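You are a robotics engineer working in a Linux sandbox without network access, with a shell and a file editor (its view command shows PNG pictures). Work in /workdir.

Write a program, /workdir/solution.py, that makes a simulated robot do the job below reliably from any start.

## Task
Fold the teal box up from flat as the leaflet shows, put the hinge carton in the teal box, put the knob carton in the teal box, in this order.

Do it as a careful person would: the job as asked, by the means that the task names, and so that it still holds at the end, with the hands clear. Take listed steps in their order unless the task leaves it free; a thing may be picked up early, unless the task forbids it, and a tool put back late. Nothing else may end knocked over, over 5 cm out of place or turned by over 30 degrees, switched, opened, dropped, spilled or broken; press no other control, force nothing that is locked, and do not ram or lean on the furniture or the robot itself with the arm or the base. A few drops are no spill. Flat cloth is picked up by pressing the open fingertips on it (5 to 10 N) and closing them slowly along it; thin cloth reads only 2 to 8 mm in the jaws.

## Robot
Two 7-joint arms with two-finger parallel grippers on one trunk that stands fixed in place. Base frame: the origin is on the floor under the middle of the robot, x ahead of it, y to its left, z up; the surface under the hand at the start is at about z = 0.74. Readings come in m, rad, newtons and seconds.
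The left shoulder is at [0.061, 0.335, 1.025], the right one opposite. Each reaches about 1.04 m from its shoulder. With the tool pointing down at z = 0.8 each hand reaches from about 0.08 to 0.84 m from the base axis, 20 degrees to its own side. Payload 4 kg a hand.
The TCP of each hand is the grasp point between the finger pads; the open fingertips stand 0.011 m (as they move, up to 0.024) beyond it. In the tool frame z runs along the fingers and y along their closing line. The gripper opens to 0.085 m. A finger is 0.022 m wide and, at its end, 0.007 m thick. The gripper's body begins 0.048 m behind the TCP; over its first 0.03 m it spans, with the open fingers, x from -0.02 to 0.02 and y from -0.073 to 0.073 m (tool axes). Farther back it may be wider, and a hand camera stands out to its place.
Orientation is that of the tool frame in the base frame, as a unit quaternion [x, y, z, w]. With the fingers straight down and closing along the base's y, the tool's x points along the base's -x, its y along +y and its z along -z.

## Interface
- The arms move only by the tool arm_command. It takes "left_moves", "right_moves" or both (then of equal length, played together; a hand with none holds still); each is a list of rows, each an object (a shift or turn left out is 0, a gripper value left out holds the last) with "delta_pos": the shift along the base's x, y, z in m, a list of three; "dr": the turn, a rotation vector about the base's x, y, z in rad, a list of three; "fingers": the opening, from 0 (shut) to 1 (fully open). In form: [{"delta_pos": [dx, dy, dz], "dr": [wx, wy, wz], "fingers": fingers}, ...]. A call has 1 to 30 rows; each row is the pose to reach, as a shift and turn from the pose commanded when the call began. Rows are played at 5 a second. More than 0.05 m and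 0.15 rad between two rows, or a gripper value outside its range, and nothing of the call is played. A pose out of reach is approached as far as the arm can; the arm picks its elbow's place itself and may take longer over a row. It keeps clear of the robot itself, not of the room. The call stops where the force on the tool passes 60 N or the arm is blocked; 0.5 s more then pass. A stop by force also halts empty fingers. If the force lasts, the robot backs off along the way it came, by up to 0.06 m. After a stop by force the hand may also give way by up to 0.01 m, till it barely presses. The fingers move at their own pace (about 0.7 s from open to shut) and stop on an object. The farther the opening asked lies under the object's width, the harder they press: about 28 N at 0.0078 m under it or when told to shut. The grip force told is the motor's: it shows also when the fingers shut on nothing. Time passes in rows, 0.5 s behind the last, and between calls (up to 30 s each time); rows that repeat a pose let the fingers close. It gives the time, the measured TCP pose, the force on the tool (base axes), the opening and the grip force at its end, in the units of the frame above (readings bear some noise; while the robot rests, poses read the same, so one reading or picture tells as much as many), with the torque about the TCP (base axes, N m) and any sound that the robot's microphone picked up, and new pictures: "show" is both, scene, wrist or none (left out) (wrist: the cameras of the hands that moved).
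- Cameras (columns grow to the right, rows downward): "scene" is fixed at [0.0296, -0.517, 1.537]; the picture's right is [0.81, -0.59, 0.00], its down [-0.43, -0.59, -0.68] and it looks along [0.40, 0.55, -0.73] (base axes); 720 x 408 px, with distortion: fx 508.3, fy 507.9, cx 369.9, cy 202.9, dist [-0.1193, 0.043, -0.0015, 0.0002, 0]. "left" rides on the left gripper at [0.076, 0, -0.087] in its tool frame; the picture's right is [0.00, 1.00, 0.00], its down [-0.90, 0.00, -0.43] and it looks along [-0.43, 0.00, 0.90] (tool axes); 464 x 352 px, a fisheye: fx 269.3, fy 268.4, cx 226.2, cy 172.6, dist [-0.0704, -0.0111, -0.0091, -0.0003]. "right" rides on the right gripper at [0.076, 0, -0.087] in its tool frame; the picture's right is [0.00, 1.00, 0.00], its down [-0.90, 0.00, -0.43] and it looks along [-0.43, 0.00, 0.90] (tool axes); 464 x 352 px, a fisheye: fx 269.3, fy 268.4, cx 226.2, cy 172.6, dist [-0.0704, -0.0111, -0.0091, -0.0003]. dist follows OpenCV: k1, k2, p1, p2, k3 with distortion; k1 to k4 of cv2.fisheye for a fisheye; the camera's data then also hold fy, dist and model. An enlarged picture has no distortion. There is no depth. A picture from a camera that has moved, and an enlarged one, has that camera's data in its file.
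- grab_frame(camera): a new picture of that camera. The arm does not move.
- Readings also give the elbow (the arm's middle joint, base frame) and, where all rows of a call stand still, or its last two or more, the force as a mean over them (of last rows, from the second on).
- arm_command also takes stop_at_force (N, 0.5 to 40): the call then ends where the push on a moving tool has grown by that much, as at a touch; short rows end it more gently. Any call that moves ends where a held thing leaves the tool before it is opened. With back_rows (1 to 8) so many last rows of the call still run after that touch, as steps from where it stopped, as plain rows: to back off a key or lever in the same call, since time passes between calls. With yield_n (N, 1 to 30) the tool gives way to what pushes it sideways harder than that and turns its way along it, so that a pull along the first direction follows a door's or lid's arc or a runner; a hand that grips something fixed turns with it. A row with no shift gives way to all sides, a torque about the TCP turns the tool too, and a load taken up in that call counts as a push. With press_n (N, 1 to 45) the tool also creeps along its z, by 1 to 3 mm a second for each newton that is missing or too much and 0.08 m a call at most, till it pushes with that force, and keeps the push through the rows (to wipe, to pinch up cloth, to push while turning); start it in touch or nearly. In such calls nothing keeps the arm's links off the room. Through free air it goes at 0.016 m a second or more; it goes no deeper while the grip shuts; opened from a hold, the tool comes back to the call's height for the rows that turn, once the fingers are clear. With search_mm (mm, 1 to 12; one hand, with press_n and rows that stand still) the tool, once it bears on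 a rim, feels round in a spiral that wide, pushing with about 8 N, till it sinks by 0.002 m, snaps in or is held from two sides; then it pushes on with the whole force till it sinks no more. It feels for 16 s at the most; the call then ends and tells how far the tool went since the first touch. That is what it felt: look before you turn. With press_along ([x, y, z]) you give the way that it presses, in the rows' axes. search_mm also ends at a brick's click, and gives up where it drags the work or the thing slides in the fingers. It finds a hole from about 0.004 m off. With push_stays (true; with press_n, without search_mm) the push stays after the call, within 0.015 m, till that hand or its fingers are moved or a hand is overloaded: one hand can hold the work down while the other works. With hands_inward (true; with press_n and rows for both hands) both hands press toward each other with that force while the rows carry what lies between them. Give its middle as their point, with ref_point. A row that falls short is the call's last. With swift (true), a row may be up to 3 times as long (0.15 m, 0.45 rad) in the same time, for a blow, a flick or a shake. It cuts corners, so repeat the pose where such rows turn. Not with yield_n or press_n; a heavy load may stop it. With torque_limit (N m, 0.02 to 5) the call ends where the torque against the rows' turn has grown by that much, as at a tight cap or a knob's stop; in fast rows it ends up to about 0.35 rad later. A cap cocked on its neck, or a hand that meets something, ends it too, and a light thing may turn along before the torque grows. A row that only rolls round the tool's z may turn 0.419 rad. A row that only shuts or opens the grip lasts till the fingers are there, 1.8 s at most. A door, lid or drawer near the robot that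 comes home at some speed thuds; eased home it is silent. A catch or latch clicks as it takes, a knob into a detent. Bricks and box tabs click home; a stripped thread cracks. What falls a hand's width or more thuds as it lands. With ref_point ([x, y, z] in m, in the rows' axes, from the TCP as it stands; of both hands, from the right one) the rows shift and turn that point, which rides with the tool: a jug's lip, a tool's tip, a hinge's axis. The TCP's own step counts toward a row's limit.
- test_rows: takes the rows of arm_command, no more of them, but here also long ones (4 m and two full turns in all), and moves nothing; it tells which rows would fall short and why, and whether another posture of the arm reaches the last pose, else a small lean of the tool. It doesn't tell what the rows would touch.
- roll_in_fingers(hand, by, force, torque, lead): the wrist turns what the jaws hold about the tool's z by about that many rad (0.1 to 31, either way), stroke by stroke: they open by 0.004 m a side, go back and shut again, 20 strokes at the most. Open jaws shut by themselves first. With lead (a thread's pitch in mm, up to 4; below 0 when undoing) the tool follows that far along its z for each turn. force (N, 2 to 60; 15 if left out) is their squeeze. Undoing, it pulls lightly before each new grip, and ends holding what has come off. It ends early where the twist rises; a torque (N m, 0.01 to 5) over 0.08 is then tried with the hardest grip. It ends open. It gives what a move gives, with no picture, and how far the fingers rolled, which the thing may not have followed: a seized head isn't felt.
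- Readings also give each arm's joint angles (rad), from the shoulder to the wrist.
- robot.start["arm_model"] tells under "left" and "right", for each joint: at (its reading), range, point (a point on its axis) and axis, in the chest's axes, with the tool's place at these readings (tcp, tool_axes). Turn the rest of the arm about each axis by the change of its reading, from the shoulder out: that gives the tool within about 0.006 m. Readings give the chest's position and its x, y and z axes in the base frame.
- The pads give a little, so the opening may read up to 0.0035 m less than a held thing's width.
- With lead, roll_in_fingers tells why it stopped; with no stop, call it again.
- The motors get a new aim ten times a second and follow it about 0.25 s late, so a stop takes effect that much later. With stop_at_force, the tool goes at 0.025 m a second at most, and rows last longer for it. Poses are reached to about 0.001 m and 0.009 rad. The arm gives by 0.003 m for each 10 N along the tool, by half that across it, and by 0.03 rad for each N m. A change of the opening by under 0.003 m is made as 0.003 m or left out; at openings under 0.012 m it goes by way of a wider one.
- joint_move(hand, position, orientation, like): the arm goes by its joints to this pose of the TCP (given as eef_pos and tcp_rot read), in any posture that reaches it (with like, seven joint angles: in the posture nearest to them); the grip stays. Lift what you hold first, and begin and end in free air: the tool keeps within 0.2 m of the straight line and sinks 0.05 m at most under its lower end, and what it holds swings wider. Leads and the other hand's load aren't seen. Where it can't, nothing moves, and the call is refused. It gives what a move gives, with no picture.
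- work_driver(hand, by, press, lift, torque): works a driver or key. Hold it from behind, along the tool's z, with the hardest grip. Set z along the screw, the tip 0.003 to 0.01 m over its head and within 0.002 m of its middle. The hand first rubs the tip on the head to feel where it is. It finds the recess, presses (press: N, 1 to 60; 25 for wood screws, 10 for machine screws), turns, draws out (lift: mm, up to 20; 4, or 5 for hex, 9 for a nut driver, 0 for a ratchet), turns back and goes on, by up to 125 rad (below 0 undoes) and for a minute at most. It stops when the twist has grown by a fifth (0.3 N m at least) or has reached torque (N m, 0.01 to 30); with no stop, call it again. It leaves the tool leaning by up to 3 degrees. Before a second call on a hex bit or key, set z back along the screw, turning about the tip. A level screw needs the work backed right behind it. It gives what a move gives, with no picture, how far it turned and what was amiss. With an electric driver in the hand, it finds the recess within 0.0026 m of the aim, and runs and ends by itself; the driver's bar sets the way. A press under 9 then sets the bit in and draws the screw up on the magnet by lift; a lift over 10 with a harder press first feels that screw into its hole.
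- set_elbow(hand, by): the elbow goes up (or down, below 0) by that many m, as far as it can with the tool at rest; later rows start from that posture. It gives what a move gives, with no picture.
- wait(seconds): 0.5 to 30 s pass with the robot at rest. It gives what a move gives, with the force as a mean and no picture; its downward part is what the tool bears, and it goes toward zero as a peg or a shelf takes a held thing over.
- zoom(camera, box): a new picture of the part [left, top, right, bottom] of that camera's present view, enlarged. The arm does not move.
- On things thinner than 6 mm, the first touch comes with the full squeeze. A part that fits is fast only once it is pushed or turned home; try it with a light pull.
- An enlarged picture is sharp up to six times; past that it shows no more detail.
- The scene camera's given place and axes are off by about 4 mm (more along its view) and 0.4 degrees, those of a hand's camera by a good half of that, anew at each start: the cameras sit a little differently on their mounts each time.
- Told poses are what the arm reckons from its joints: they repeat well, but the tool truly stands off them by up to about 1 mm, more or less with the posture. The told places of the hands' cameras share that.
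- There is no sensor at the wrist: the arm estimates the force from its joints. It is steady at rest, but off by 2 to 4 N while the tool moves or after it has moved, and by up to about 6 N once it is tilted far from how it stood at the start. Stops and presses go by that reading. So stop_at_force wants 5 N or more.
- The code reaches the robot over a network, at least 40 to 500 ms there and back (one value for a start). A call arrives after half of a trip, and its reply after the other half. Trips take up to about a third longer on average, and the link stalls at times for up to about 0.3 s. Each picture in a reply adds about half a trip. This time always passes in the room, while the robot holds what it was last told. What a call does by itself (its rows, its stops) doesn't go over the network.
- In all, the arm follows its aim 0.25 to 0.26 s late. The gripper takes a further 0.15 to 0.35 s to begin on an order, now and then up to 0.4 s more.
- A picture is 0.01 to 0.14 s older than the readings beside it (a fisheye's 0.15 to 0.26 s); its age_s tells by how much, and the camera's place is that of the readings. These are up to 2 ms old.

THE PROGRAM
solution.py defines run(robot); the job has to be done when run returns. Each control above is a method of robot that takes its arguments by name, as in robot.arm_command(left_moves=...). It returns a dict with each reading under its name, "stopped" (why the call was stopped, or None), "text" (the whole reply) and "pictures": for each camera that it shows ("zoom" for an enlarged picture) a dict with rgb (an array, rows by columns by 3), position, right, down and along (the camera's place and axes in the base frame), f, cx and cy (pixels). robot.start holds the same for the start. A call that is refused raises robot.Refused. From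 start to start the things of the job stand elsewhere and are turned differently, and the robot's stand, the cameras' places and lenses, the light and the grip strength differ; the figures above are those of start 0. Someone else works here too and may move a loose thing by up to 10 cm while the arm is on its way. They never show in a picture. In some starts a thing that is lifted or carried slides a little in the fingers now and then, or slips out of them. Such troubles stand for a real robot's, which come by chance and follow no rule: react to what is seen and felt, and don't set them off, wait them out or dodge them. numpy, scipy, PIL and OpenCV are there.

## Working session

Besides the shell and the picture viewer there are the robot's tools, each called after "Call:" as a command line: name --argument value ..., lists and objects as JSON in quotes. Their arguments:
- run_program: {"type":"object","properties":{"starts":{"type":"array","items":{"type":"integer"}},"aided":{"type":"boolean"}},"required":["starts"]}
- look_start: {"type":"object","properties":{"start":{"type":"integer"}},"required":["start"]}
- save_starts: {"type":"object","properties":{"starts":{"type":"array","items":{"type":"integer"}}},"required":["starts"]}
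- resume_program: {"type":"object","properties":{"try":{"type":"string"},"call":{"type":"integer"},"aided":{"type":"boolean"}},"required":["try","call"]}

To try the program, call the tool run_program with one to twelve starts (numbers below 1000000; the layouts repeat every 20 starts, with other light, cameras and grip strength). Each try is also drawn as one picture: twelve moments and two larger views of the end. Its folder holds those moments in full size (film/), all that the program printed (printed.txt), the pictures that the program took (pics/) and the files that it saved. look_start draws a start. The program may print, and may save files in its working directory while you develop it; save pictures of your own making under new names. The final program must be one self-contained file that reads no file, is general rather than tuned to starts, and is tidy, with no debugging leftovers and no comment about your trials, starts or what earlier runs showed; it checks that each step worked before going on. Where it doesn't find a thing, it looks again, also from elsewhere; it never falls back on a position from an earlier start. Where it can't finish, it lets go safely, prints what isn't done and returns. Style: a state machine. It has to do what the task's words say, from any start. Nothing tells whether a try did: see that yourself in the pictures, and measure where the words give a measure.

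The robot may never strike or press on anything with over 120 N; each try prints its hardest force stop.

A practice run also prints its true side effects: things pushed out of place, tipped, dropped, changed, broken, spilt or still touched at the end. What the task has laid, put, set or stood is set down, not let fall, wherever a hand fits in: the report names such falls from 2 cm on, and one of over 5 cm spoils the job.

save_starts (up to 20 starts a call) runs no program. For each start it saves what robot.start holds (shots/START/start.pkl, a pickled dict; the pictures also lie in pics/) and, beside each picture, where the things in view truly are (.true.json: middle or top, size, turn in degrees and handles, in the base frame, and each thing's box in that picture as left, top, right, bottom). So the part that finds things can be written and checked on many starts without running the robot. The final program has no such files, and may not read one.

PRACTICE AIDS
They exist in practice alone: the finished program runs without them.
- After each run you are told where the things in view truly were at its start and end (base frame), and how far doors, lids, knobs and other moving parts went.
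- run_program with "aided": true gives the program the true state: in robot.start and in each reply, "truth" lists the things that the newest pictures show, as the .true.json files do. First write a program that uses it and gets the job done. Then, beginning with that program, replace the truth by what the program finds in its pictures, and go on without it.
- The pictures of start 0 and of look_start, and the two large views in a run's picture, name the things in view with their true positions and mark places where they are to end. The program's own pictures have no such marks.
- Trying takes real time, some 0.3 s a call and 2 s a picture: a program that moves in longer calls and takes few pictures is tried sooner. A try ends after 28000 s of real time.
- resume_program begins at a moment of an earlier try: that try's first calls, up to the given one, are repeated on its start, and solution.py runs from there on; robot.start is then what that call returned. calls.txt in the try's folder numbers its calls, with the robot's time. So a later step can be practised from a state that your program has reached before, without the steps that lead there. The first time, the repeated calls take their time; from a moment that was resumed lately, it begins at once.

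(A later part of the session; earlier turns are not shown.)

```bash
cd /workdir && cat src/core.py
```

```text
import itertools
import math
import re
from dataclasses import dataclass, replace

import cv2
import numpy as np
from scipy import ndimage, optimize
from scipy.spatial.transform import Rotation

HANDS = ("left", "right")
SIDE = {"left": 1, "right": -1}
OTHER = {"left": "right", "right": "left"}
FULL_GAP = 0.085
APPROACH = 0.1
UP = np.array([0.0, 0.0, 1.0])
USUAL_POSTURE = np.radians([0, 20, -30, 100, 10, 60])


class Setback(Exception):
    """A step did not go as planned; the state machine backs off and looks again."""


def vec(*values):
    return np.array(values, float)


def unit(v):
    return np.asarray(v, float) / np.linalg.norm(v)


def sin(degrees):
    return math.sin(math.radians(degrees))


def cos(degrees):
    return math.cos(math.radians(degrees))


def tan(degrees):
    return math.tan(math.radians(degrees))


def tool_axes(along, camera_side):
    """Tool frame with the fingers pointing `along` and the hand camera toward `camera_side`."""
    z = unit(along)
    x = unit(camera_side - z * (camera_side @ z))
    return np.column_stack([x, np.cross(z, x), z])


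def finger_reach(gap):
    """How far the fingertips stand beyond the TCP at this opening."""
    link = 0.05715
    return 0.0240 + math.sqrt(link ** 2 - (gap / 2 - 0.0052) ** 2) - 0.9958 * link


@dataclass(frozen=True)
class Pose:
    position: np.ndarray
    axes: np.ndarray
    gap: float

    def shifted(self, shift):
        return replace(self, position=self.position + shift)

    def with_gap(self, gap):
        return replace(self, gap=gap)

    def tip(self, offset=np.zeros(3)):
        return self.position + self.axes[:, 2] * finger_reach(self.gap) + offset


def tip_pose(point, axes, gap, offset=np.zeros(3)):
    """The pose that puts the fingertips' middle, plus `offset`, on `point`."""
    return Pose(point - offset - axes[:, 2] * finger_reach(gap), axes, gap)


def hand_blocks(gap):
    """Lower and upper corners, in the tool frame, of blocks that enclose the gripper, the wrist and the camera."""
    tip, pad, body = finger_reach(gap), gap / 2, 0.063 + 0.12 * gap
    blocks = [(-0.020, 0.020, -body, body, -0.095, -0.045), (-0.038, 0.038, -0.045, 0.045, -0.140, -0.068),
              (-0.046, 0.046, -0.046, 0.046, -0.330, -0.130), (0.030, 0.108, -0.017, 0.017, -0.122, -0.080),
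              (0.040, 0.083, -0.046, 0.046, -0.175, -0.135), (-0.062, -0.030, -0.020, 0.020, -0.130, -0.085)]
    for side in (1, -1):
        blocks += [(-0.011, 0.011, side * pad, side * (pad + 0.016), tip - 0.045, tip),
                   (-0.014, 0.014, side * pad, side * (pad + 0.030), tip - 0.056, tip - 0.038),
                   (-0.014, 0.014, side * pad, side * (0.055 + 0.45 * pad), tip - 0.068, tip - 0.050)]
    blocks = np.reshape(blocks, (-1, 3, 2))
    return blocks.min(axis=2), blocks.max(axis=2)


def clearance(first, second):
    """The least distance between two hands at these poses."""
    grid = np.array(list(itertools.product((0, 0.5, 1), np.linspace(0, 1, 4), np.linspace(0, 1, 4))))
    least = np.inf
    for one, other in ((first, second), (second, first)):
        low, high = hand_blocks(one.gap)
        points = (low[:, None] + (high - low)[:, None] * grid).reshape(-1, 3) @ one.axes.T + one.position
        points = ((points - other.position) @ other.axes)[:, None]
        low, high = hand_blocks(other.gap)
        outside = np.maximum(low - points, points - high)
        least = min(least, (np.linalg.norm(outside.clip(min=0), axis=2) + outside.max(axis=2).clip(max=0)).min())
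    return least


class Arms:
    """Moves the hands through absolute poses and keeps track of what they were last told."""

    ROWS_PER_CALL = 24

    def __init__(self, robot):
        self.robot = robot
        self.readings = dict(robot.start)
        self.aim = {hand: self.pose(hand) for hand in HANDS}
        self.model = robot.start["arm_model"]
        self.clicks = 0

    def pose(self, hand):
        return Pose(np.array(self.readings[hand + "_eef_pos"]),
                    Rotation.from_quat(self.readings[hand + "_tcp_rot"]).as_matrix(),
                    min(FULL_GAP, max(0.0, self.readings[hand + "_opening"])))

    def force(self, hand):
        return np.array(self.readings[hand + "_contact_force"])

    def lag(self, hand):
        """How far the hand is held off its aim by what it pushes against."""
        return self.pose(hand).position - self.aim[hand].position

    def reach_margin(self, hand, pose):
        """How far the wrist stays from where the elbow would be fully bent or straight."""
        model = self.model[hand]
        shoulder, elbow, wrist = (np.array(model["point"][joint]) for joint in (1, 3, 5))
        upper, fore = np.linalg.norm(elbow - shoulder), np.linalg.norm(wrist - elbow)
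        bent = math.sqrt(upper ** 2 + fore ** 2 + 2 * upper * fore * math.cos(model["range"][3][1]))
        shoulder = self.readings["chest position"] + shoulder @ np.array(self.readings["chest axes"])
        span = np.linalg.norm(pose.position - pose.axes[:, 2] * np.linalg.norm(model["tcp"] - wrist) - shoulder)
        return min(span - bent, upper + fore - span)

    def easiest(self, options, plan):
        """The first option that leaves both hands room in all poses of its plan, or else the roomiest."""
        best, most = None, -np.inf
        for option in options:
            poses = plan(option)
            room = min(self.reach_margin(hand, pose.shifted(UP * lift))
                       for hand in poses for pose in poses[hand] for lift in (0, APPROACH)) / 0.025
            if room > most and len(poses) == 2:
                room = min(room, *(clearance(left, right) / 0.015 for left in poses["left"] for right in poses["right"]))
            if room >= 1:
                return option
            if room > most:
                best, most = option, room
        return best

    def move(self, step=0.04, turn=0.13, touch=None, carrying=False, **paths):
        """Plays a list of poses for each named hand; tells whether a touch of `touch` N ended it."""
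        rows = {hand: self._subdivide(hand, path, step, turn) for hand, path in paths.items()}
        count = max(len(path) for path in rows.values())
        for path in rows.values():
            path += [path[-1]] * (count - len(path))
        for first in range(0, count, self.ROWS_PER_CALL):
            part = {hand: path[first:first + self.ROWS_PER_CALL] for hand, path in rows.items()}
            arguments = {hand + "_moves": self._rows(hand, path) for hand, path in part.items()}
            if touch:
                arguments["stop_at_force"] = touch
            reply = self.robot.arm_command(**arguments)
            self.readings.update(reply)
            self.clicks += reply["text"].count("click")
            stop = reply["stopped"] or ("a pose was out of reach" if "out of reach" in reply["text"] else None)
            for hand, path in part.items():
                self.aim[hand] = self.pose(hand).with_gap(path[-1].gap) if stop else path[-1]
            if not stop:
                continue
            if "left the tool" in stop and not carrying:
                played = first + int(re.search(r"row (\d+)", reply["text"]).group(1)) - 1
                return self.move(step, turn, touch, **{hand: path[played:] for hand, path in rows.items()})
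            if touch and reply["stopped"] and "left the tool" not in stop:
                return True
            raise Setback(stop)
        return False

    def settle_posture(self, hand):
        """Brings an arm whose elbow or wrist has wandered back to its usual posture, in free air."""
        joints = np.array(self.readings[hand + "_joint angles"])
        if np.abs(joints[:6] - USUAL_POSTURE)[::2].max() > math.radians(50) or joints[1] < 0:
            aim = self.aim[hand]
            reply = self.robot.joint_move(hand=hand, position=aim.position.tolist(), like=[*USUAL_POSTURE.tolist(), 0.0],
                                          orientation=Rotation.from_matrix(aim.axes).as_quat().tolist())
            self.readings.update(reply)

    def _subdivide(self, hand, path, step, turn):
        rows, last = [], self.aim[hand]
        for pose in path:
            shift = pose.position - last.position
            spin = Rotation.from_matrix(pose.axes @ last.axes.T).as_rotvec()
            count = max(1, math.ceil(np.linalg.norm(shift) / step), math.ceil(np.linalg.norm(spin) / turn))
            for part in np.arange(1, count + 1) / count:
                rows.append(Pose(last.position + shift * part,
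                                 Rotation.from_rotvec(spin * part).as_matrix() @ last.axes, pose.gap))
            last = pose
        return rows

    def _rows(self, hand, path):
        aim = self.aim[hand]
        return [{"delta_pos": (pose.position - aim.position).tolist(),
                 "dr": Rotation.from_matrix(pose.axes @ aim.axes.T).as_rotvec().tolist(),
                 "fingers": float(np.clip(pose.gap / FULL_GAP, 0.0, 1.0))} for pose in path]


class Frame:
    """Axes on the box: u along it to the robot's left, v across it toward the robot, w up from the table."""

    def __init__(self, origin, yaw):
        u = vec(cos(yaw), sin(yaw), 0)
        self.origin = np.array(origin, float)
        self.axes = np.column_stack([u, np.cross(UP, u), UP])

    def point(self, u, v, w):
        return self.origin + self.axes @ vec(u, v, w)

    def way(self, u, v, w):
        return self.axes @ vec(u, v, w)

    def local(self, point):
        return (point - self.origin) @ self.axes
```

```bash
cd /workdir && cat src/fold.py && cat my/e.py && cat src/dev.py && cat src/picture.py && cat my/mk.sh my/lg.sh my/l2.sh
```

```text
CARD = 0.003
HALF_WIDTH = 0.0665       # middle of the base to a long wall's crease
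WALL = 0.0635             # crease to free edge of a long wall
HALF_LENGTH = 0.108
EAR_CREASE = 0.105
HINGE_HEIGHT = 0.0015
MID_CREASE = 0.175
INNER_WALL = 0.065
PARK_HEIGHT = 0.22


def hand_axes(box, hand, lean=0.0, tilt=0.0, swing=-90.0):
    """Fingers down, the wrist leaning to the hand's own side and tilting toward the robot.

    The camera points at the other hand for swing 0, toward the robot for 90 and away from it for -90.
    """
    own = SIDE[hand]
    return tool_axes(box.way(-own * tan(lean), -tan(tilt), -1), box.way(-own * cos(swing), sin(swing), 0))


def park_pose(box, hand, swing=-90.0):
    return tip_pose(box.point(SIDE[hand] * 0.17, 0.0, PARK_HEIGHT), hand_axes(box, hand, swing=swing), 0.0)


def turned(arms, box, hand, axes):
    """The path that swings the upright hand round to the heading of `axes`, by the way that keeps its wrist off its stop."""
    aim = arms.aim[hand]
    halfway = [hand_axes(box, hand, swing=0)] if aim.axes[:, 0] @ axes[:, 0] < -0.3 else []
    return [replace(aim, axes=step) for step in halfway + [tool_axes(-UP, axes[:, 0])]]


def park(arms, box, hands=HANDS):
    """Lifts the hands clear of the box and takes each to its own side."""
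    arms.move(**{hand: [arms.aim[hand].shifted(UP * max(0.0, APPROACH - box.local(arms.aim[hand].tip())[2]))] for hand in hands})
    arms.move(**{hand: [Pose(park_pose(box, hand).position, tool_axes(-UP, arms.aim[hand].axes[:, 0]), 0.0)] for hand in hands})
    arms.move(**{hand: turned(arms, box, hand, park_pose(box, hand).axes) for hand in hands})
    for hand in hands:
        arms.settle_posture(hand)


def approach(arms, box, hand, pose, height=APPROACH):
    """Turns the parked hand, then brings it down on `pose` from above."""
    arms.move(**{hand: turned(arms, box, hand, pose.axes) + [pose.shifted(UP * height), pose]})


def hold_pose(box, hand, u, v, lean, tilt=0.0, swing=-90.0):
    """Shut fingers standing on the base."""
    axes = hand_axes(box, hand, lean, tilt, swing)
    heel = -0.005 * axes[:, 1] * np.clip(axes[2, 1] * 10, -1, 1) - 0.008 * axes[:, 0] * np.clip(axes[2, 0] * 10, -1, 1)
    return tip_pose(box.point(u, v, CARD), axes, 0.0, heel)


def hold_down(arms, box, hand, contact, force):
    approach(arms, box, hand, contact.shifted(UP * 0.01), APPROACH - 0.01)
    arms.move(step=0.005, **{hand: [contact.shifted(-UP * force * 0.0005)] * 2})


def pad_pose(point, outward, axes, gap):
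    """The pose that puts the sharp tip edge of the outer finger's pad on `point`."""
    heel = -0.011 * axes[:, 0] * np.clip(axes[2, 0] * 10, -1, 1)
    return tip_pose(point, axes, gap, axes[:, 1] * np.sign(axes[:, 1] @ outward) * gap / 2 + heel)


def bite(arms, hand, hinge, outward, length, axes, push, top):
    """Presses a pad against a flat panel's free edge and swings the panel up about `hinge`."""
    def on_arc(angle, depth, height=0.0):
        return pad_pose(hinge + outward * (length * cos(angle) - depth) + UP * (length * sin(angle) + height), outward, axes, 0.06)

    arms.move(**{hand: [on_arc(0, -0.008, 0.01)]})
    free = arms.force(hand)
    arms.move(step=0.005, **{hand: [on_arc(0, -0.008, -0.002)] * 2})
    floor = arms.lag(hand)[2] - 0.002
    depth = 0.001 * push
    arms.move(step=0.005, **{hand: [on_arc(0, -0.008, floor - 0.0005), on_arc(0, depth, floor - 0.0005), on_arc(2, depth, floor)]})
    for _ in range(4):
        missing = push - (arms.force(hand) - free) @ outward
        if missing < 1.5:
            break
        extra = min(0.001 * missing, 0.005)
        depth += extra
        brace = arms.aim[OTHER[hand]].shifted((outward - UP * 0.3) * extra)
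        arms.move(step=0.005, **{hand: [on_arc(2, depth, floor)], OTHER[hand]: [brace]})
    print('depth=%.1f missing %.1f' % (depth * 1000, missing))
    arms.move(**{hand: [on_arc(a, depth, floor) for a in np.arange(top, 2, -4)[::-1]]})
    arms.move(step=0.01, **{hand: [on_arc(top, -0.015)]})


def holder_poses(box, hand, side):
    """Ways to stand on the base between raised walls, toward `side` of its middle, best first."""
    return [hold_pose(box, hand, SIDE[hand] * u, side * 0.02, lean, side * tilt)
            for u, lean in ((0.03, 12), (0.04, 3), (0.05, -6)) for tilt in (8, 0, 15, -10, -20)]


def start_long_wall(arms, box, side):
    outward = box.way(0, side, 0)
    hinge = box.point(0, side * HALF_WIDTH, 0)

    def plan(option):
        (lean, holder_lean, holder_tilt), hand = option
        holder = OTHER[hand]
        return {hand: [pad_pose(hinge + outward * (WALL + 0.008), outward, hand_axes(box, hand, lean, side * 6, 0), 0.06)],
                holder: [hold_pose(box, holder, SIDE[holder] * 0.02, -side * 0.03, holder_lean, -side * holder_tilt)]}

    stances = ((0, 22, 25), (6, 22, 25), (0, 15, 20), (6, 15, 20), (12, 15, 20), (12, 8, 15))
    option = arms.easiest(itertools.product(stances, HANDS), plan)
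    print(option)
    hand, holder = option[1], OTHER[option[1]]
    (start,), (contact,) = plan(option).values()
    above = start.shifted(UP * 0.1)
    arms.move(**{hand: turned(arms, box, hand, start.axes) + [above.shifted(box.way(SIDE[hand] * 0.08, 0, 0.05)), above]})
    hold_down(arms, box, holder, contact, 38)
    arms.move(**{holder: [arms.aim[holder].shifted(outward * 0.005)]})
    bite(arms, hand, hinge, outward, WALL, start.axes, 18.0, 38)
    park(arms, box)


def push_long_wall(arms, box, side, top):
    def on_arc(hand, angle, radius=0.053):
        axes = hand_axes(box, hand, 10, swing=-side * 90)
        corner = box.point(SIDE[hand] * 0.04, side * (HALF_WIDTH + radius * cos(angle)), HINGE_HEIGHT + radius * sin(angle))
        return tip_pose(corner, axes, 0.0, axes[:, 0] * 0.011)

    def plan(option):
        lean, hand = option
        return {hand: [on_arc(hand, 5, 0.07)], OTHER[hand]: [hold_pose(box, OTHER[hand], -SIDE[hand] * 0.048, -side * 0.02, lean)]}

    hands = HANDS if side > 0 else ["right" if box.axes[0, 0] > 0 else "left"]
    option = arms.easiest(itertools.product((18, 12), hands), plan)
    print(option)
    hand, holder = option[1], OTHER[option[1]]
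    (start,), (contact,) = plan(option).values()
    arms.move(**{hand: turned(arms, box, hand, start.axes)})
    hold_down(arms, box, holder, contact, 30)
    approach(arms, box, hand, start)
    arms.move(**{hand: [on_arc(hand, a) for a in np.arange(top, 5, -6)[::-1]]})
    arms.robot.wait(seconds=8)
    arms.move(**{hand: [on_arc(hand, a) for a in np.arange(60, top, 10)[::-1]]})
    park(arms, box)


def fold_ear(arms, box, hand, side, wall_angle):
    own, holder = SIDE[hand], OTHER[hand]
    rise = box.way(0, side * cos(wall_angle), sin(wall_angle))
    inward = box.way(0, -side * sin(wall_angle), cos(wall_angle))
    along = box.way(own, 0, 0)
    hinge = box.point(own * EAR_CREASE, side * HALF_WIDTH, HINGE_HEIGHT) + rise * 0.028
    outside = box.point(own * 0.145, side * (HALF_WIDTH + WALL * cos(wall_angle) + 0.035), 0.025)

    def on_arc(angle, axes):
        face = inward * cos(angle) - along * sin(angle)
        return tip_pose(hinge + (along * cos(angle) + inward * sin(angle)) * 0.042 - face * 0.013, axes, 0.0)

    def plan(option):
        axes, contact = option
        return {hand: [tip_pose(outside, axes, 0.0), on_arc(100, axes), on_arc(158, axes)], holder: [contact]}

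    stances = [hand_axes(box, hand, lean, tilt, -90 if side > 0 else 65)
               for lean, tilt in ((0, 0), (0, 8), (0, -8), (-6, 0), (-6, -8), (0, -15), (-6, -15))]
    axes, contact = arms.easiest(itertools.product(stances, holder_poses(box, holder, -side)), plan)
    arms.move(**{hand: turned(arms, box, hand, axes)})
    hold_down(arms, box, holder, contact, 20)
    approach(arms, box, hand, tip_pose(outside, axes, 0.0))
    arms.move(**{hand: [on_arc(a, axes) for a in np.arange(158, -10, -10)[::-1]]})
    arms.move(**{hand: [on_arc(a, axes) for a in np.arange(60, 158, 15)[::-1]] + [on_arc(60, axes).shifted(along * 0.01)]})
    park(arms, box)


@dataclass(frozen=True)
class End:
    """The poses of a hand that works on its own end of the box, toward `side` of the middle."""
    box: Frame
    hand: str
    side: int
    tilt: float
    holder: Pose

    @staticmethod
    def choose(arms, box, hand):
        def plan(end):
            return {hand: [end.finger(0.25, 0.01, 0.0, v=0.0), end.finger(0.11, 0.1, 0.075, 15), end.finger(0.064, 0.066, 0.048, 15),
                           end.finger(0.066, 0.055, 0.045, 10)], OTHER[hand]: [end.holder]}

        side = max((1, -1), key=lambda side: arms.reach_margin(hand, End(box, hand, side, 0, None).pinch(0.1, 0.014, 0.01)))
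        tilts = (0, 10, 18, 25, 32) if side > 0 else (10, 18, 0)
        return arms.easiest((End(box, hand, side, tilt, contact) for tilt in tilts for contact in holder_poses(box, OTHER[hand], -side)), plan)

    @property
    def outward(self):
        return self.box.way(SIDE[self.hand], 0, 0)

    def axes(self, lean, tilt):
        return hand_axes(self.box, self.hand, lean, -self.side * tilt)

    def finger(self, u, w, gap, lean=0.0, v=0.025):
        """The pose that puts the lowest point of the inner finger's pad at (u, w)."""
        point = self.box.point(SIDE[self.hand] * u, self.side * v, w)
        return pad_pose(point, -self.outward, self.axes(lean, self.tilt), gap)

    def pinch(self, u, w, gap):
        """The same, tilted so far that the palm can come down on the wall's top."""
        return replace(self, tilt=40).finger(u, w, gap, v=0.017)


def start_end(arms, box, hand):
    end = End.choose(arms, box, hand)
    axes = end.axes(6, end.tilt)
    hold_down(arms, box, OTHER[hand], end.holder, 30)
    arms.move(**{hand: [pad_pose(box.point(SIDE[hand] * 0.248, 0, 0.1), end.outward, axes, 0.06)]})
    bite(arms, hand, box.point(SIDE[hand] * MID_CREASE, 0, 0), end.outward, INNER_WALL, axes, 13, 60)
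    park(arms, box)


def square_walls(arms, box, hand):
    """Presses on the top edges of the two ears at this hand's end, which stands the long walls upright."""
    def on_ears(w, lean):
        return tip_pose(box.point(SIDE[hand] * 0.107, 0, w), hand_axes(box, hand, lean, swing=0), 0.07)

    lean = arms.easiest((8, 0, -8), lambda lean: {hand: [on_ears(0.06, lean)]})
    approach(arms, box, hand, on_ears(0.08, lean), 0.04)
    arms.move(step=0.005, **{hand: [on_ears(0.05, lean)] * 2})


def press_home(arms, end):
    """With the doubled wall lightly pinched, the palm presses its top till the tabs click into their slots."""
    hand = end.hand
    arms.clicks = 0
    for gap in (0.006, 0.009, 0.003, 0.007, 0.009):
        arms.move(**{hand: [end.pinch(0.1045 - gap / 2, 0.019, gap)] * 6})
        arms.move(step=0.003, **{hand: [end.pinch(0.1045 - gap / 2, -0.009, gap)] * 5})
        spy.ang('press gap %g F %.0f' % (gap, arms.force(hand)[2]))
        arms.move(step=0.01, **{hand: [arms.aim[hand].shifted(arms.lag(hand))] * 2})
        if arms.clicks:
            return True
    return False


def roll_end(arms, box, hand, walls_loose):
    end, helper = End.choose(arms, box, hand), OTHER[hand]
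    print('side', end.side, 'tilt', end.tilt)
    hold_down(arms, box, helper, end.holder, 30)
    arms.move(**{hand: [end.finger(0.25, 0.1, 0.0, v=0.0)]})
    arms.move(step=0.02, **{hand: [end.finger(u, w, 0.0, v=0.0) for u, w in ((0.25, 0.012), (0.238, 0.014), (0.218, 0.03))]})
    arms.move(**{hand: [end.finger(0.115 + 0.102 * cos(a), 0.102 * sin(a), 0.0, v=0.025 * (a - 20) / 70) for a in range(20, 95, 5)]})
    over = [end.finger(0.11, 0.102, gap, gap * 200) for gap in (0.015, 0.03, 0.045, 0.06, 0.075)]
    over += [end.finger(*place) for place in ((0.088, 0.097, 0.075, 15), (0.07, 0.08, 0.075, 15), (0.066, 0.072, 0.06, 15),
                                              (0.064, 0.066, 0.048, 15), (0.066, 0.055, 0.045, 10))]
    arms.move(step=0.01, **{hand: over})
    spy.ang('half')
    park(arms, box, (helper,))
    if walls_loose:
        square_walls(arms, box, helper)
    down = [end.pinch(*place) for place in ((0.066, 0.053, 0.045), (0.072, 0.041, 0.038), (0.08, 0.033, 0.03), (0.088, 0.029, 0.02),
                                            (0.095, 0.027, 0.011), (0.1, 0.025, 0.007))]
    arms.move(step=0.003, turn=0.08, **{hand: down})
    arms.move(**{hand: [end.pinch(0.1045, 0.023, 0.0)] * 15})
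    if walls_loose:
        park(arms, box, (helper,))
    if press_home(arms, end):
        arms.move(**{hand: [arms.aim[hand].with_gap(0.04)] * 4})
        arms.move(step=0.02, **{hand: [arms.aim[hand].shifted(UP * 0.03)]})
        arms.move(**{hand: [end.finger(0.085, 0.1, 0.04)]})
    else:
        arms.move(step=0.01, **{hand: down[::-1] + over[:3:-1] + [over[4].shifted(UP * 0.05)]})
    park(arms, box)
def run(robot):
    arms=setup(robot); box=spy.B; spy.verbose=False
    try: go(arms,box)
    except Exception as e:
        import traceback; print('EXC',repr(e),[ (f.name,f.lineno) for f in traceback.extract_tb(e.__traceback__)][1:])
def go(arms,box):
    arms.move(**{h:[replace(arms.aim[h],axes=hand_axes(box,h,swing=30))] for h in HANDS})
    park(arms,box); box=tlook(arms,'flat')
    for side in (-1,1):
        start_long_wall(arms,box,side); box=tlook(arms,'bit')
        push_long_wall(arms,box,side,148); box=tlook(arms,'wall')
    for hand in HANDS:
        for side in (1,-1):
            fold_ear(arms,box,hand,side,spy.now()['Nw' if side>0 else 'Fw']); box=tlook(arms,'ear')
    for hand in HANDS:
        start_end(arms,box,hand); box=tlook(arms,'endbit')
        roll_end(arms,box,hand,hand=='left'); box=tlook(arms,'end')

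# ---------------- dev only
import pickle
np.set_printoptions(precision=1,suppress=True,linewidth=160)
_log=open('log.txt','w')
def print(*a): _log.write(' '.join(str(x) for x in a)+'\n'); _log.flush()
def hand_boxes(o):
    tip=finger_reach(o); h=o/2; B=[]
    for s in (1,-1):
        B+=[(-.011,.011,s*h,s*(h+.0075),tip-.038,tip),(-.011,.011,s*h,s*(h+.016),tip-.045,tip-.008),
            (-.014,.014,s*h,s*(h+.030),tip-.056,tip-.038),(-.014,.014,s*h,s*(.055+h*.45),tip-.068,tip-.05)]
    B+=[(-.02,.02,-.063-h*.24,.063+h*.24,-.095,-.045),(-.038,.038,-.045,.045,-.14,-.068),(-.046,.046,-.046,.046,-.33,-.13),
        (.03,.108,-.017,.017,-.122,-.08),(.04,.083,-.046,.046,-.175,-.135),(-.062,-.03,-.02,.02,-.13,-.085)]
    B=np.array(B).reshape(-1,3,2); return B.min(2),B.max(2)
_G=np.array([(a,b,c) for a in (0,.5,1) for b in (0,.25,.5,.75,1) for c in (0,.25,.5,.75,1)])
def hand_pts(P):
    lo,hi=hand_boxes(P.gap); return (lo[:,None]+(hi-lo)[:,None]*_G[None]).reshape(-1,3)@P.axes.T+P.position
def hand_dist(P,pts):
    lo,hi=hand_boxes(P.gap); q=(pts-P.position)@P.axes
    d=np.maximum(lo[None]-q[:,None],q[:,None]-hi[None]); return (np.linalg.norm(np.maximum(d,0),axis=2)+np.minimum(d.max(2),0)).min()
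def clear(A,B): return min(hand_dist(A,hand_pts(B)),hand_dist(B,hand_pts(A)))
class Spy:
    def __init__(s,robot):
        s.r=robot; s.start=robot.start; s.Refused=robot.Refused; s.n=0; s.truth={}; s.take(robot.start); s.B=None; s.arms=None; s.verbose=True; s.fine=False; s.J=open('joints.txt','w'); s.cam=robot.start.get('pictures',{}).get('scene')
    def take(s,r):
        t=r.get('truth')
        if t:
            for x in t: s.truth[x['name']]=x
    def __getattr__(s,name):
        def f(**kw):
            r=getattr(s.r,name)(**kw); s.n+=1; s.take(r)
            if name=='joint_move': print('#%d JM'%s.n,kw['hand'],np.degrees(s.arms.readings[kw['hand']+'_joint angles']).round(),'->',np.degrees(r[kw['hand']+'_joint angles']).round(),r['stopped'] or '')
            return r
        return f
    def arm_command(s,**kw):
        a=s.arms; n=len(kw.get('left_moves') or kw.get('right_moves')); c=9; P={}
        for i in sorted(set(list(range(0,n,2))+[n-1])):
            for h in HANDS:
                m=kw.get(h+'_moves'); A=a.aim[h]
                P[h]=A if m is None else Pose(A.position+m[i]['delta_pos'],Rotation.from_rotvec(m[i]['dr']).as_matrix()@A.axes,m[i]['fingers']*.085)
            c=min(c,clear(*[P[h].shifted(a.lag(h)) for h in HANDS]))
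        if c<0.002: print('CLEARANCE',c); raise RuntimeError('clearance')
        r=s.r.arm_command(**kw); s.n+=1; s.take(r)
        ex=[l[:110] for l in r['text'].split('\n') if not l.startswith(('left_','right_','chest','t:','left joints','right joints')) and l.strip()]
        if s.verbose or ex or c<.012:
            Rm=s.B.axes if s.B else np.eye(3); o=s.B.origin if s.B else 0; out=[]
            for h in HANDS:
                p=Pose(np.array(r[h+'_eef_pos']),Rotation.from_quat(r[h+'_tcp_rot']).as_matrix(),max(0,r[h+'_opening'])); F=np.array(r[h+'_contact_force'])@Rm; e=(p.position-P[h].position)@Rm*1000
                if h+'_moves' in kw or np.linalg.norm(F)>6:
                    out.append('%s:%d,%d,%.1f e%d,%d,%d F%d,%d,%d'%(h[0],*np.round((p.tip()-o)@Rm*1000,1),*np.round(e),*np.round(F))+(' o%.1f'%(p.gap*1000) if p.gap>.002 else ''))
            s.J.write('#%d '%s.n+' | '.join(' '.join('%d'%x for x in np.degrees(r[h+'_joint angles']))+' E%d,%d,%d'%tuple(np.array(r[h+'_elbow'])*100) for h in HANDS)+'\n'); s.J.flush()
            print('#%d'%s.n,*out,'c%d'%(c*1000) if c<.04 else '',*ex)
        return r
    def now(s):
        flip=sin(s.truth['teal box']['yaw'])<0
        m={'back':'NF'[flip],'front':'FN'[flip],'right':'LR'[flip],'left':'RL'[flip]}
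        return {''.join(m.get(w,w[0]) for w in n.split()[2:]):t['now'] for n,t in s.truth.items() if 'now' in t}
    def angles(s,tag=''):
        if 'teal box' not in s.truth: return
        b=s.truth['teal box']; T=s.box(); d=''
        if s.B: d='d%d,%d,%.1f'%(*(s.B.local(T.origin)*1000).round()[:2],math.degrees(math.asin(T.axes[:,0]@s.B.axes[:,1])))
        print('  >',tag,d,'tilt%s'%b.get('tilt') if b.get('tilt') else '',*[k+('=%.1f' if s.fine else '=%.0f')%a for k,a in sorted(s.now().items()) if abs(a)>0.5])
    def ang(s,tag=''):
        s.grab_frame(camera='scene'); s.angles(tag)
    def box(s):
        t=s.truth['teal box']; return Frame([t['centre'][0],t['centre'][1],.74],t['yaw']%180)
    def snap(s,name,at=None,size=0.22,cam='scene'):
        if cam!='scene': r=s.grab_frame(camera=cam); p=r['pictures'][cam]
        else:
            if s.cam is None: s.cam=s.grab_frame(camera='scene')['pictures']['scene']
            c=s.cam; at=s.B.point(0,0,.06) if at is None else at
            d=np.asarray(at)-c['position']; z=d@c['along']; u=c['cx']+c['f']*(d@c['right'])/z; v=c['cy']+c['f']*(d@c['down'])/z; w=c['f']*size/z
            hh,ww=c['rgb'].shape[:2]
            r=s.zoom(camera=cam,box=[int(max(0,u-w)),int(max(0,v-w*hh/ww)),int(min(ww,u+w)),int(min(hh,v+w*hh/ww))]); p=r['pictures']['zoom']
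        cv2.imwrite(f's{s.n:03d}_{name}.png',p['rgb'][:,:,::-1]); s.angles(name)
def setup(robot):
    global spy
    if 'arm_model' not in robot.start: robot.start['arm_model']=pickle.load(open('/workdir/shots/0/start.pkl','rb'))['arm_model']
    spy=Spy(robot); arms=Arms(spy); spy.arms=arms
    if 'teal box' not in spy.truth: spy.grab_frame(camera='scene')
    if 'teal box' in spy.truth: spy.B=spy.box()
    return arms

def tlook(arms,tag):
    D={}
    for c in ('scene','left','right'): D[c]=spy.grab_frame(camera=c)['pictures'][c]
    pickle.dump(dict(pics=D,truth=dict(spy.truth),now=spy.now(),tag=tag,poses={h:vars(arms.pose(h)) for h in HANDS}),open('look%03d_%s.pkl'%(spy.n,tag),'wb'))
    spy.angles('LOOK '+tag+' #%d'%spy.n); spy.B=spy.box(); return spy.B


class Picture:
    """A camera picture that knows where points of the room fall in it."""

    def __init__(self, data):
        self.data = data
        self.rgb = data["rgb"]
        self.position = np.array(data["position"], float)
        self.axes = np.column_stack([data["right"], data["down"], data["along"]])

    def project(self, points):
        """Pixel (column, row) of each point; NaN where the camera cannot see it."""
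        local = (np.asarray(points, float) - self.position) @ self.axes
        depth = np.maximum(local[..., 2], 1e-6)
        x, y = local[..., 0] / depth, local[..., 1] / depth
        square = x * x + y * y
        dist = self.data.get("dist")
        if dist is None:
            seen = local[..., 2] > 0
        elif self.data["model"] == "fisheye":
            radius = np.sqrt(square) + 1e-12
            angle = np.arctan(radius)
            scale = angle * np.polyval([*dist[::-1], 1.0], angle * angle) / radius
            x, y, seen = x * scale, y * scale, angle < 1.25
        else:
            k1, k2, p1, p2, k3 = dist
            scale = np.polyval([k3, k2, k1, 1.0], square)
            x, y = (x * scale + 2 * p1 * x * y + p2 * (square + 2 * x * x),
                    y * scale + 2 * p2 * x * y + p1 * (square + 2 * y * y))
            seen = square < 1.2
        pixels = np.stack([self.data["cx"] + self.data["f"] * x,
                           self.data["cy"] + self.data.get("fy", self.data["f"]) * y], axis=-1)
        return np.where(seen[..., None], pixels, np.nan)

    def sample(self, image, points, outside=np.nan):
        """The values of `image`, which is as large as the picture, at these points of the room."""
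        pixels = np.nan_to_num(self.project(points), nan=-9.0)
        return ndimage.map_coordinates(image, [pixels[..., 1], pixels[..., 0]], order=1, cval=outside)
#!/bin/bash
cd /workdir; cat src/core.py src/dev.py $@ > solution.py
#!/bin/bash
# lg.sh [n last runs] [grep pattern]
for d in $(ls -d /workdir/runs/* | tail -${1:-1}); do echo "== $d"; grep -E "${2:-.}" $d/log.txt | cut -c1-220; done
#!/bin/bash
cd /workdir; my/lg.sh ${2:-1} | sed -E 's/ [rl]:-?[0-9]{2},-?[0-9],[0-9.]* e[0-9,-]* F[0-9,-]*,[123][0-9]( |$)/ /' ; python3 my/sheet.py - ${1:-3} 2>/dev/null
```

```bash
cd /workdir && my/mk.sh src/fold.py my/e.py && python3 -c "import ast;ast.parse(open('solution.py').read())" && nproc && free -g | head -2
```

```text
2
               total        used        free      shared  buff/cache   available
Mem:               3           0           3           0           0           3
```

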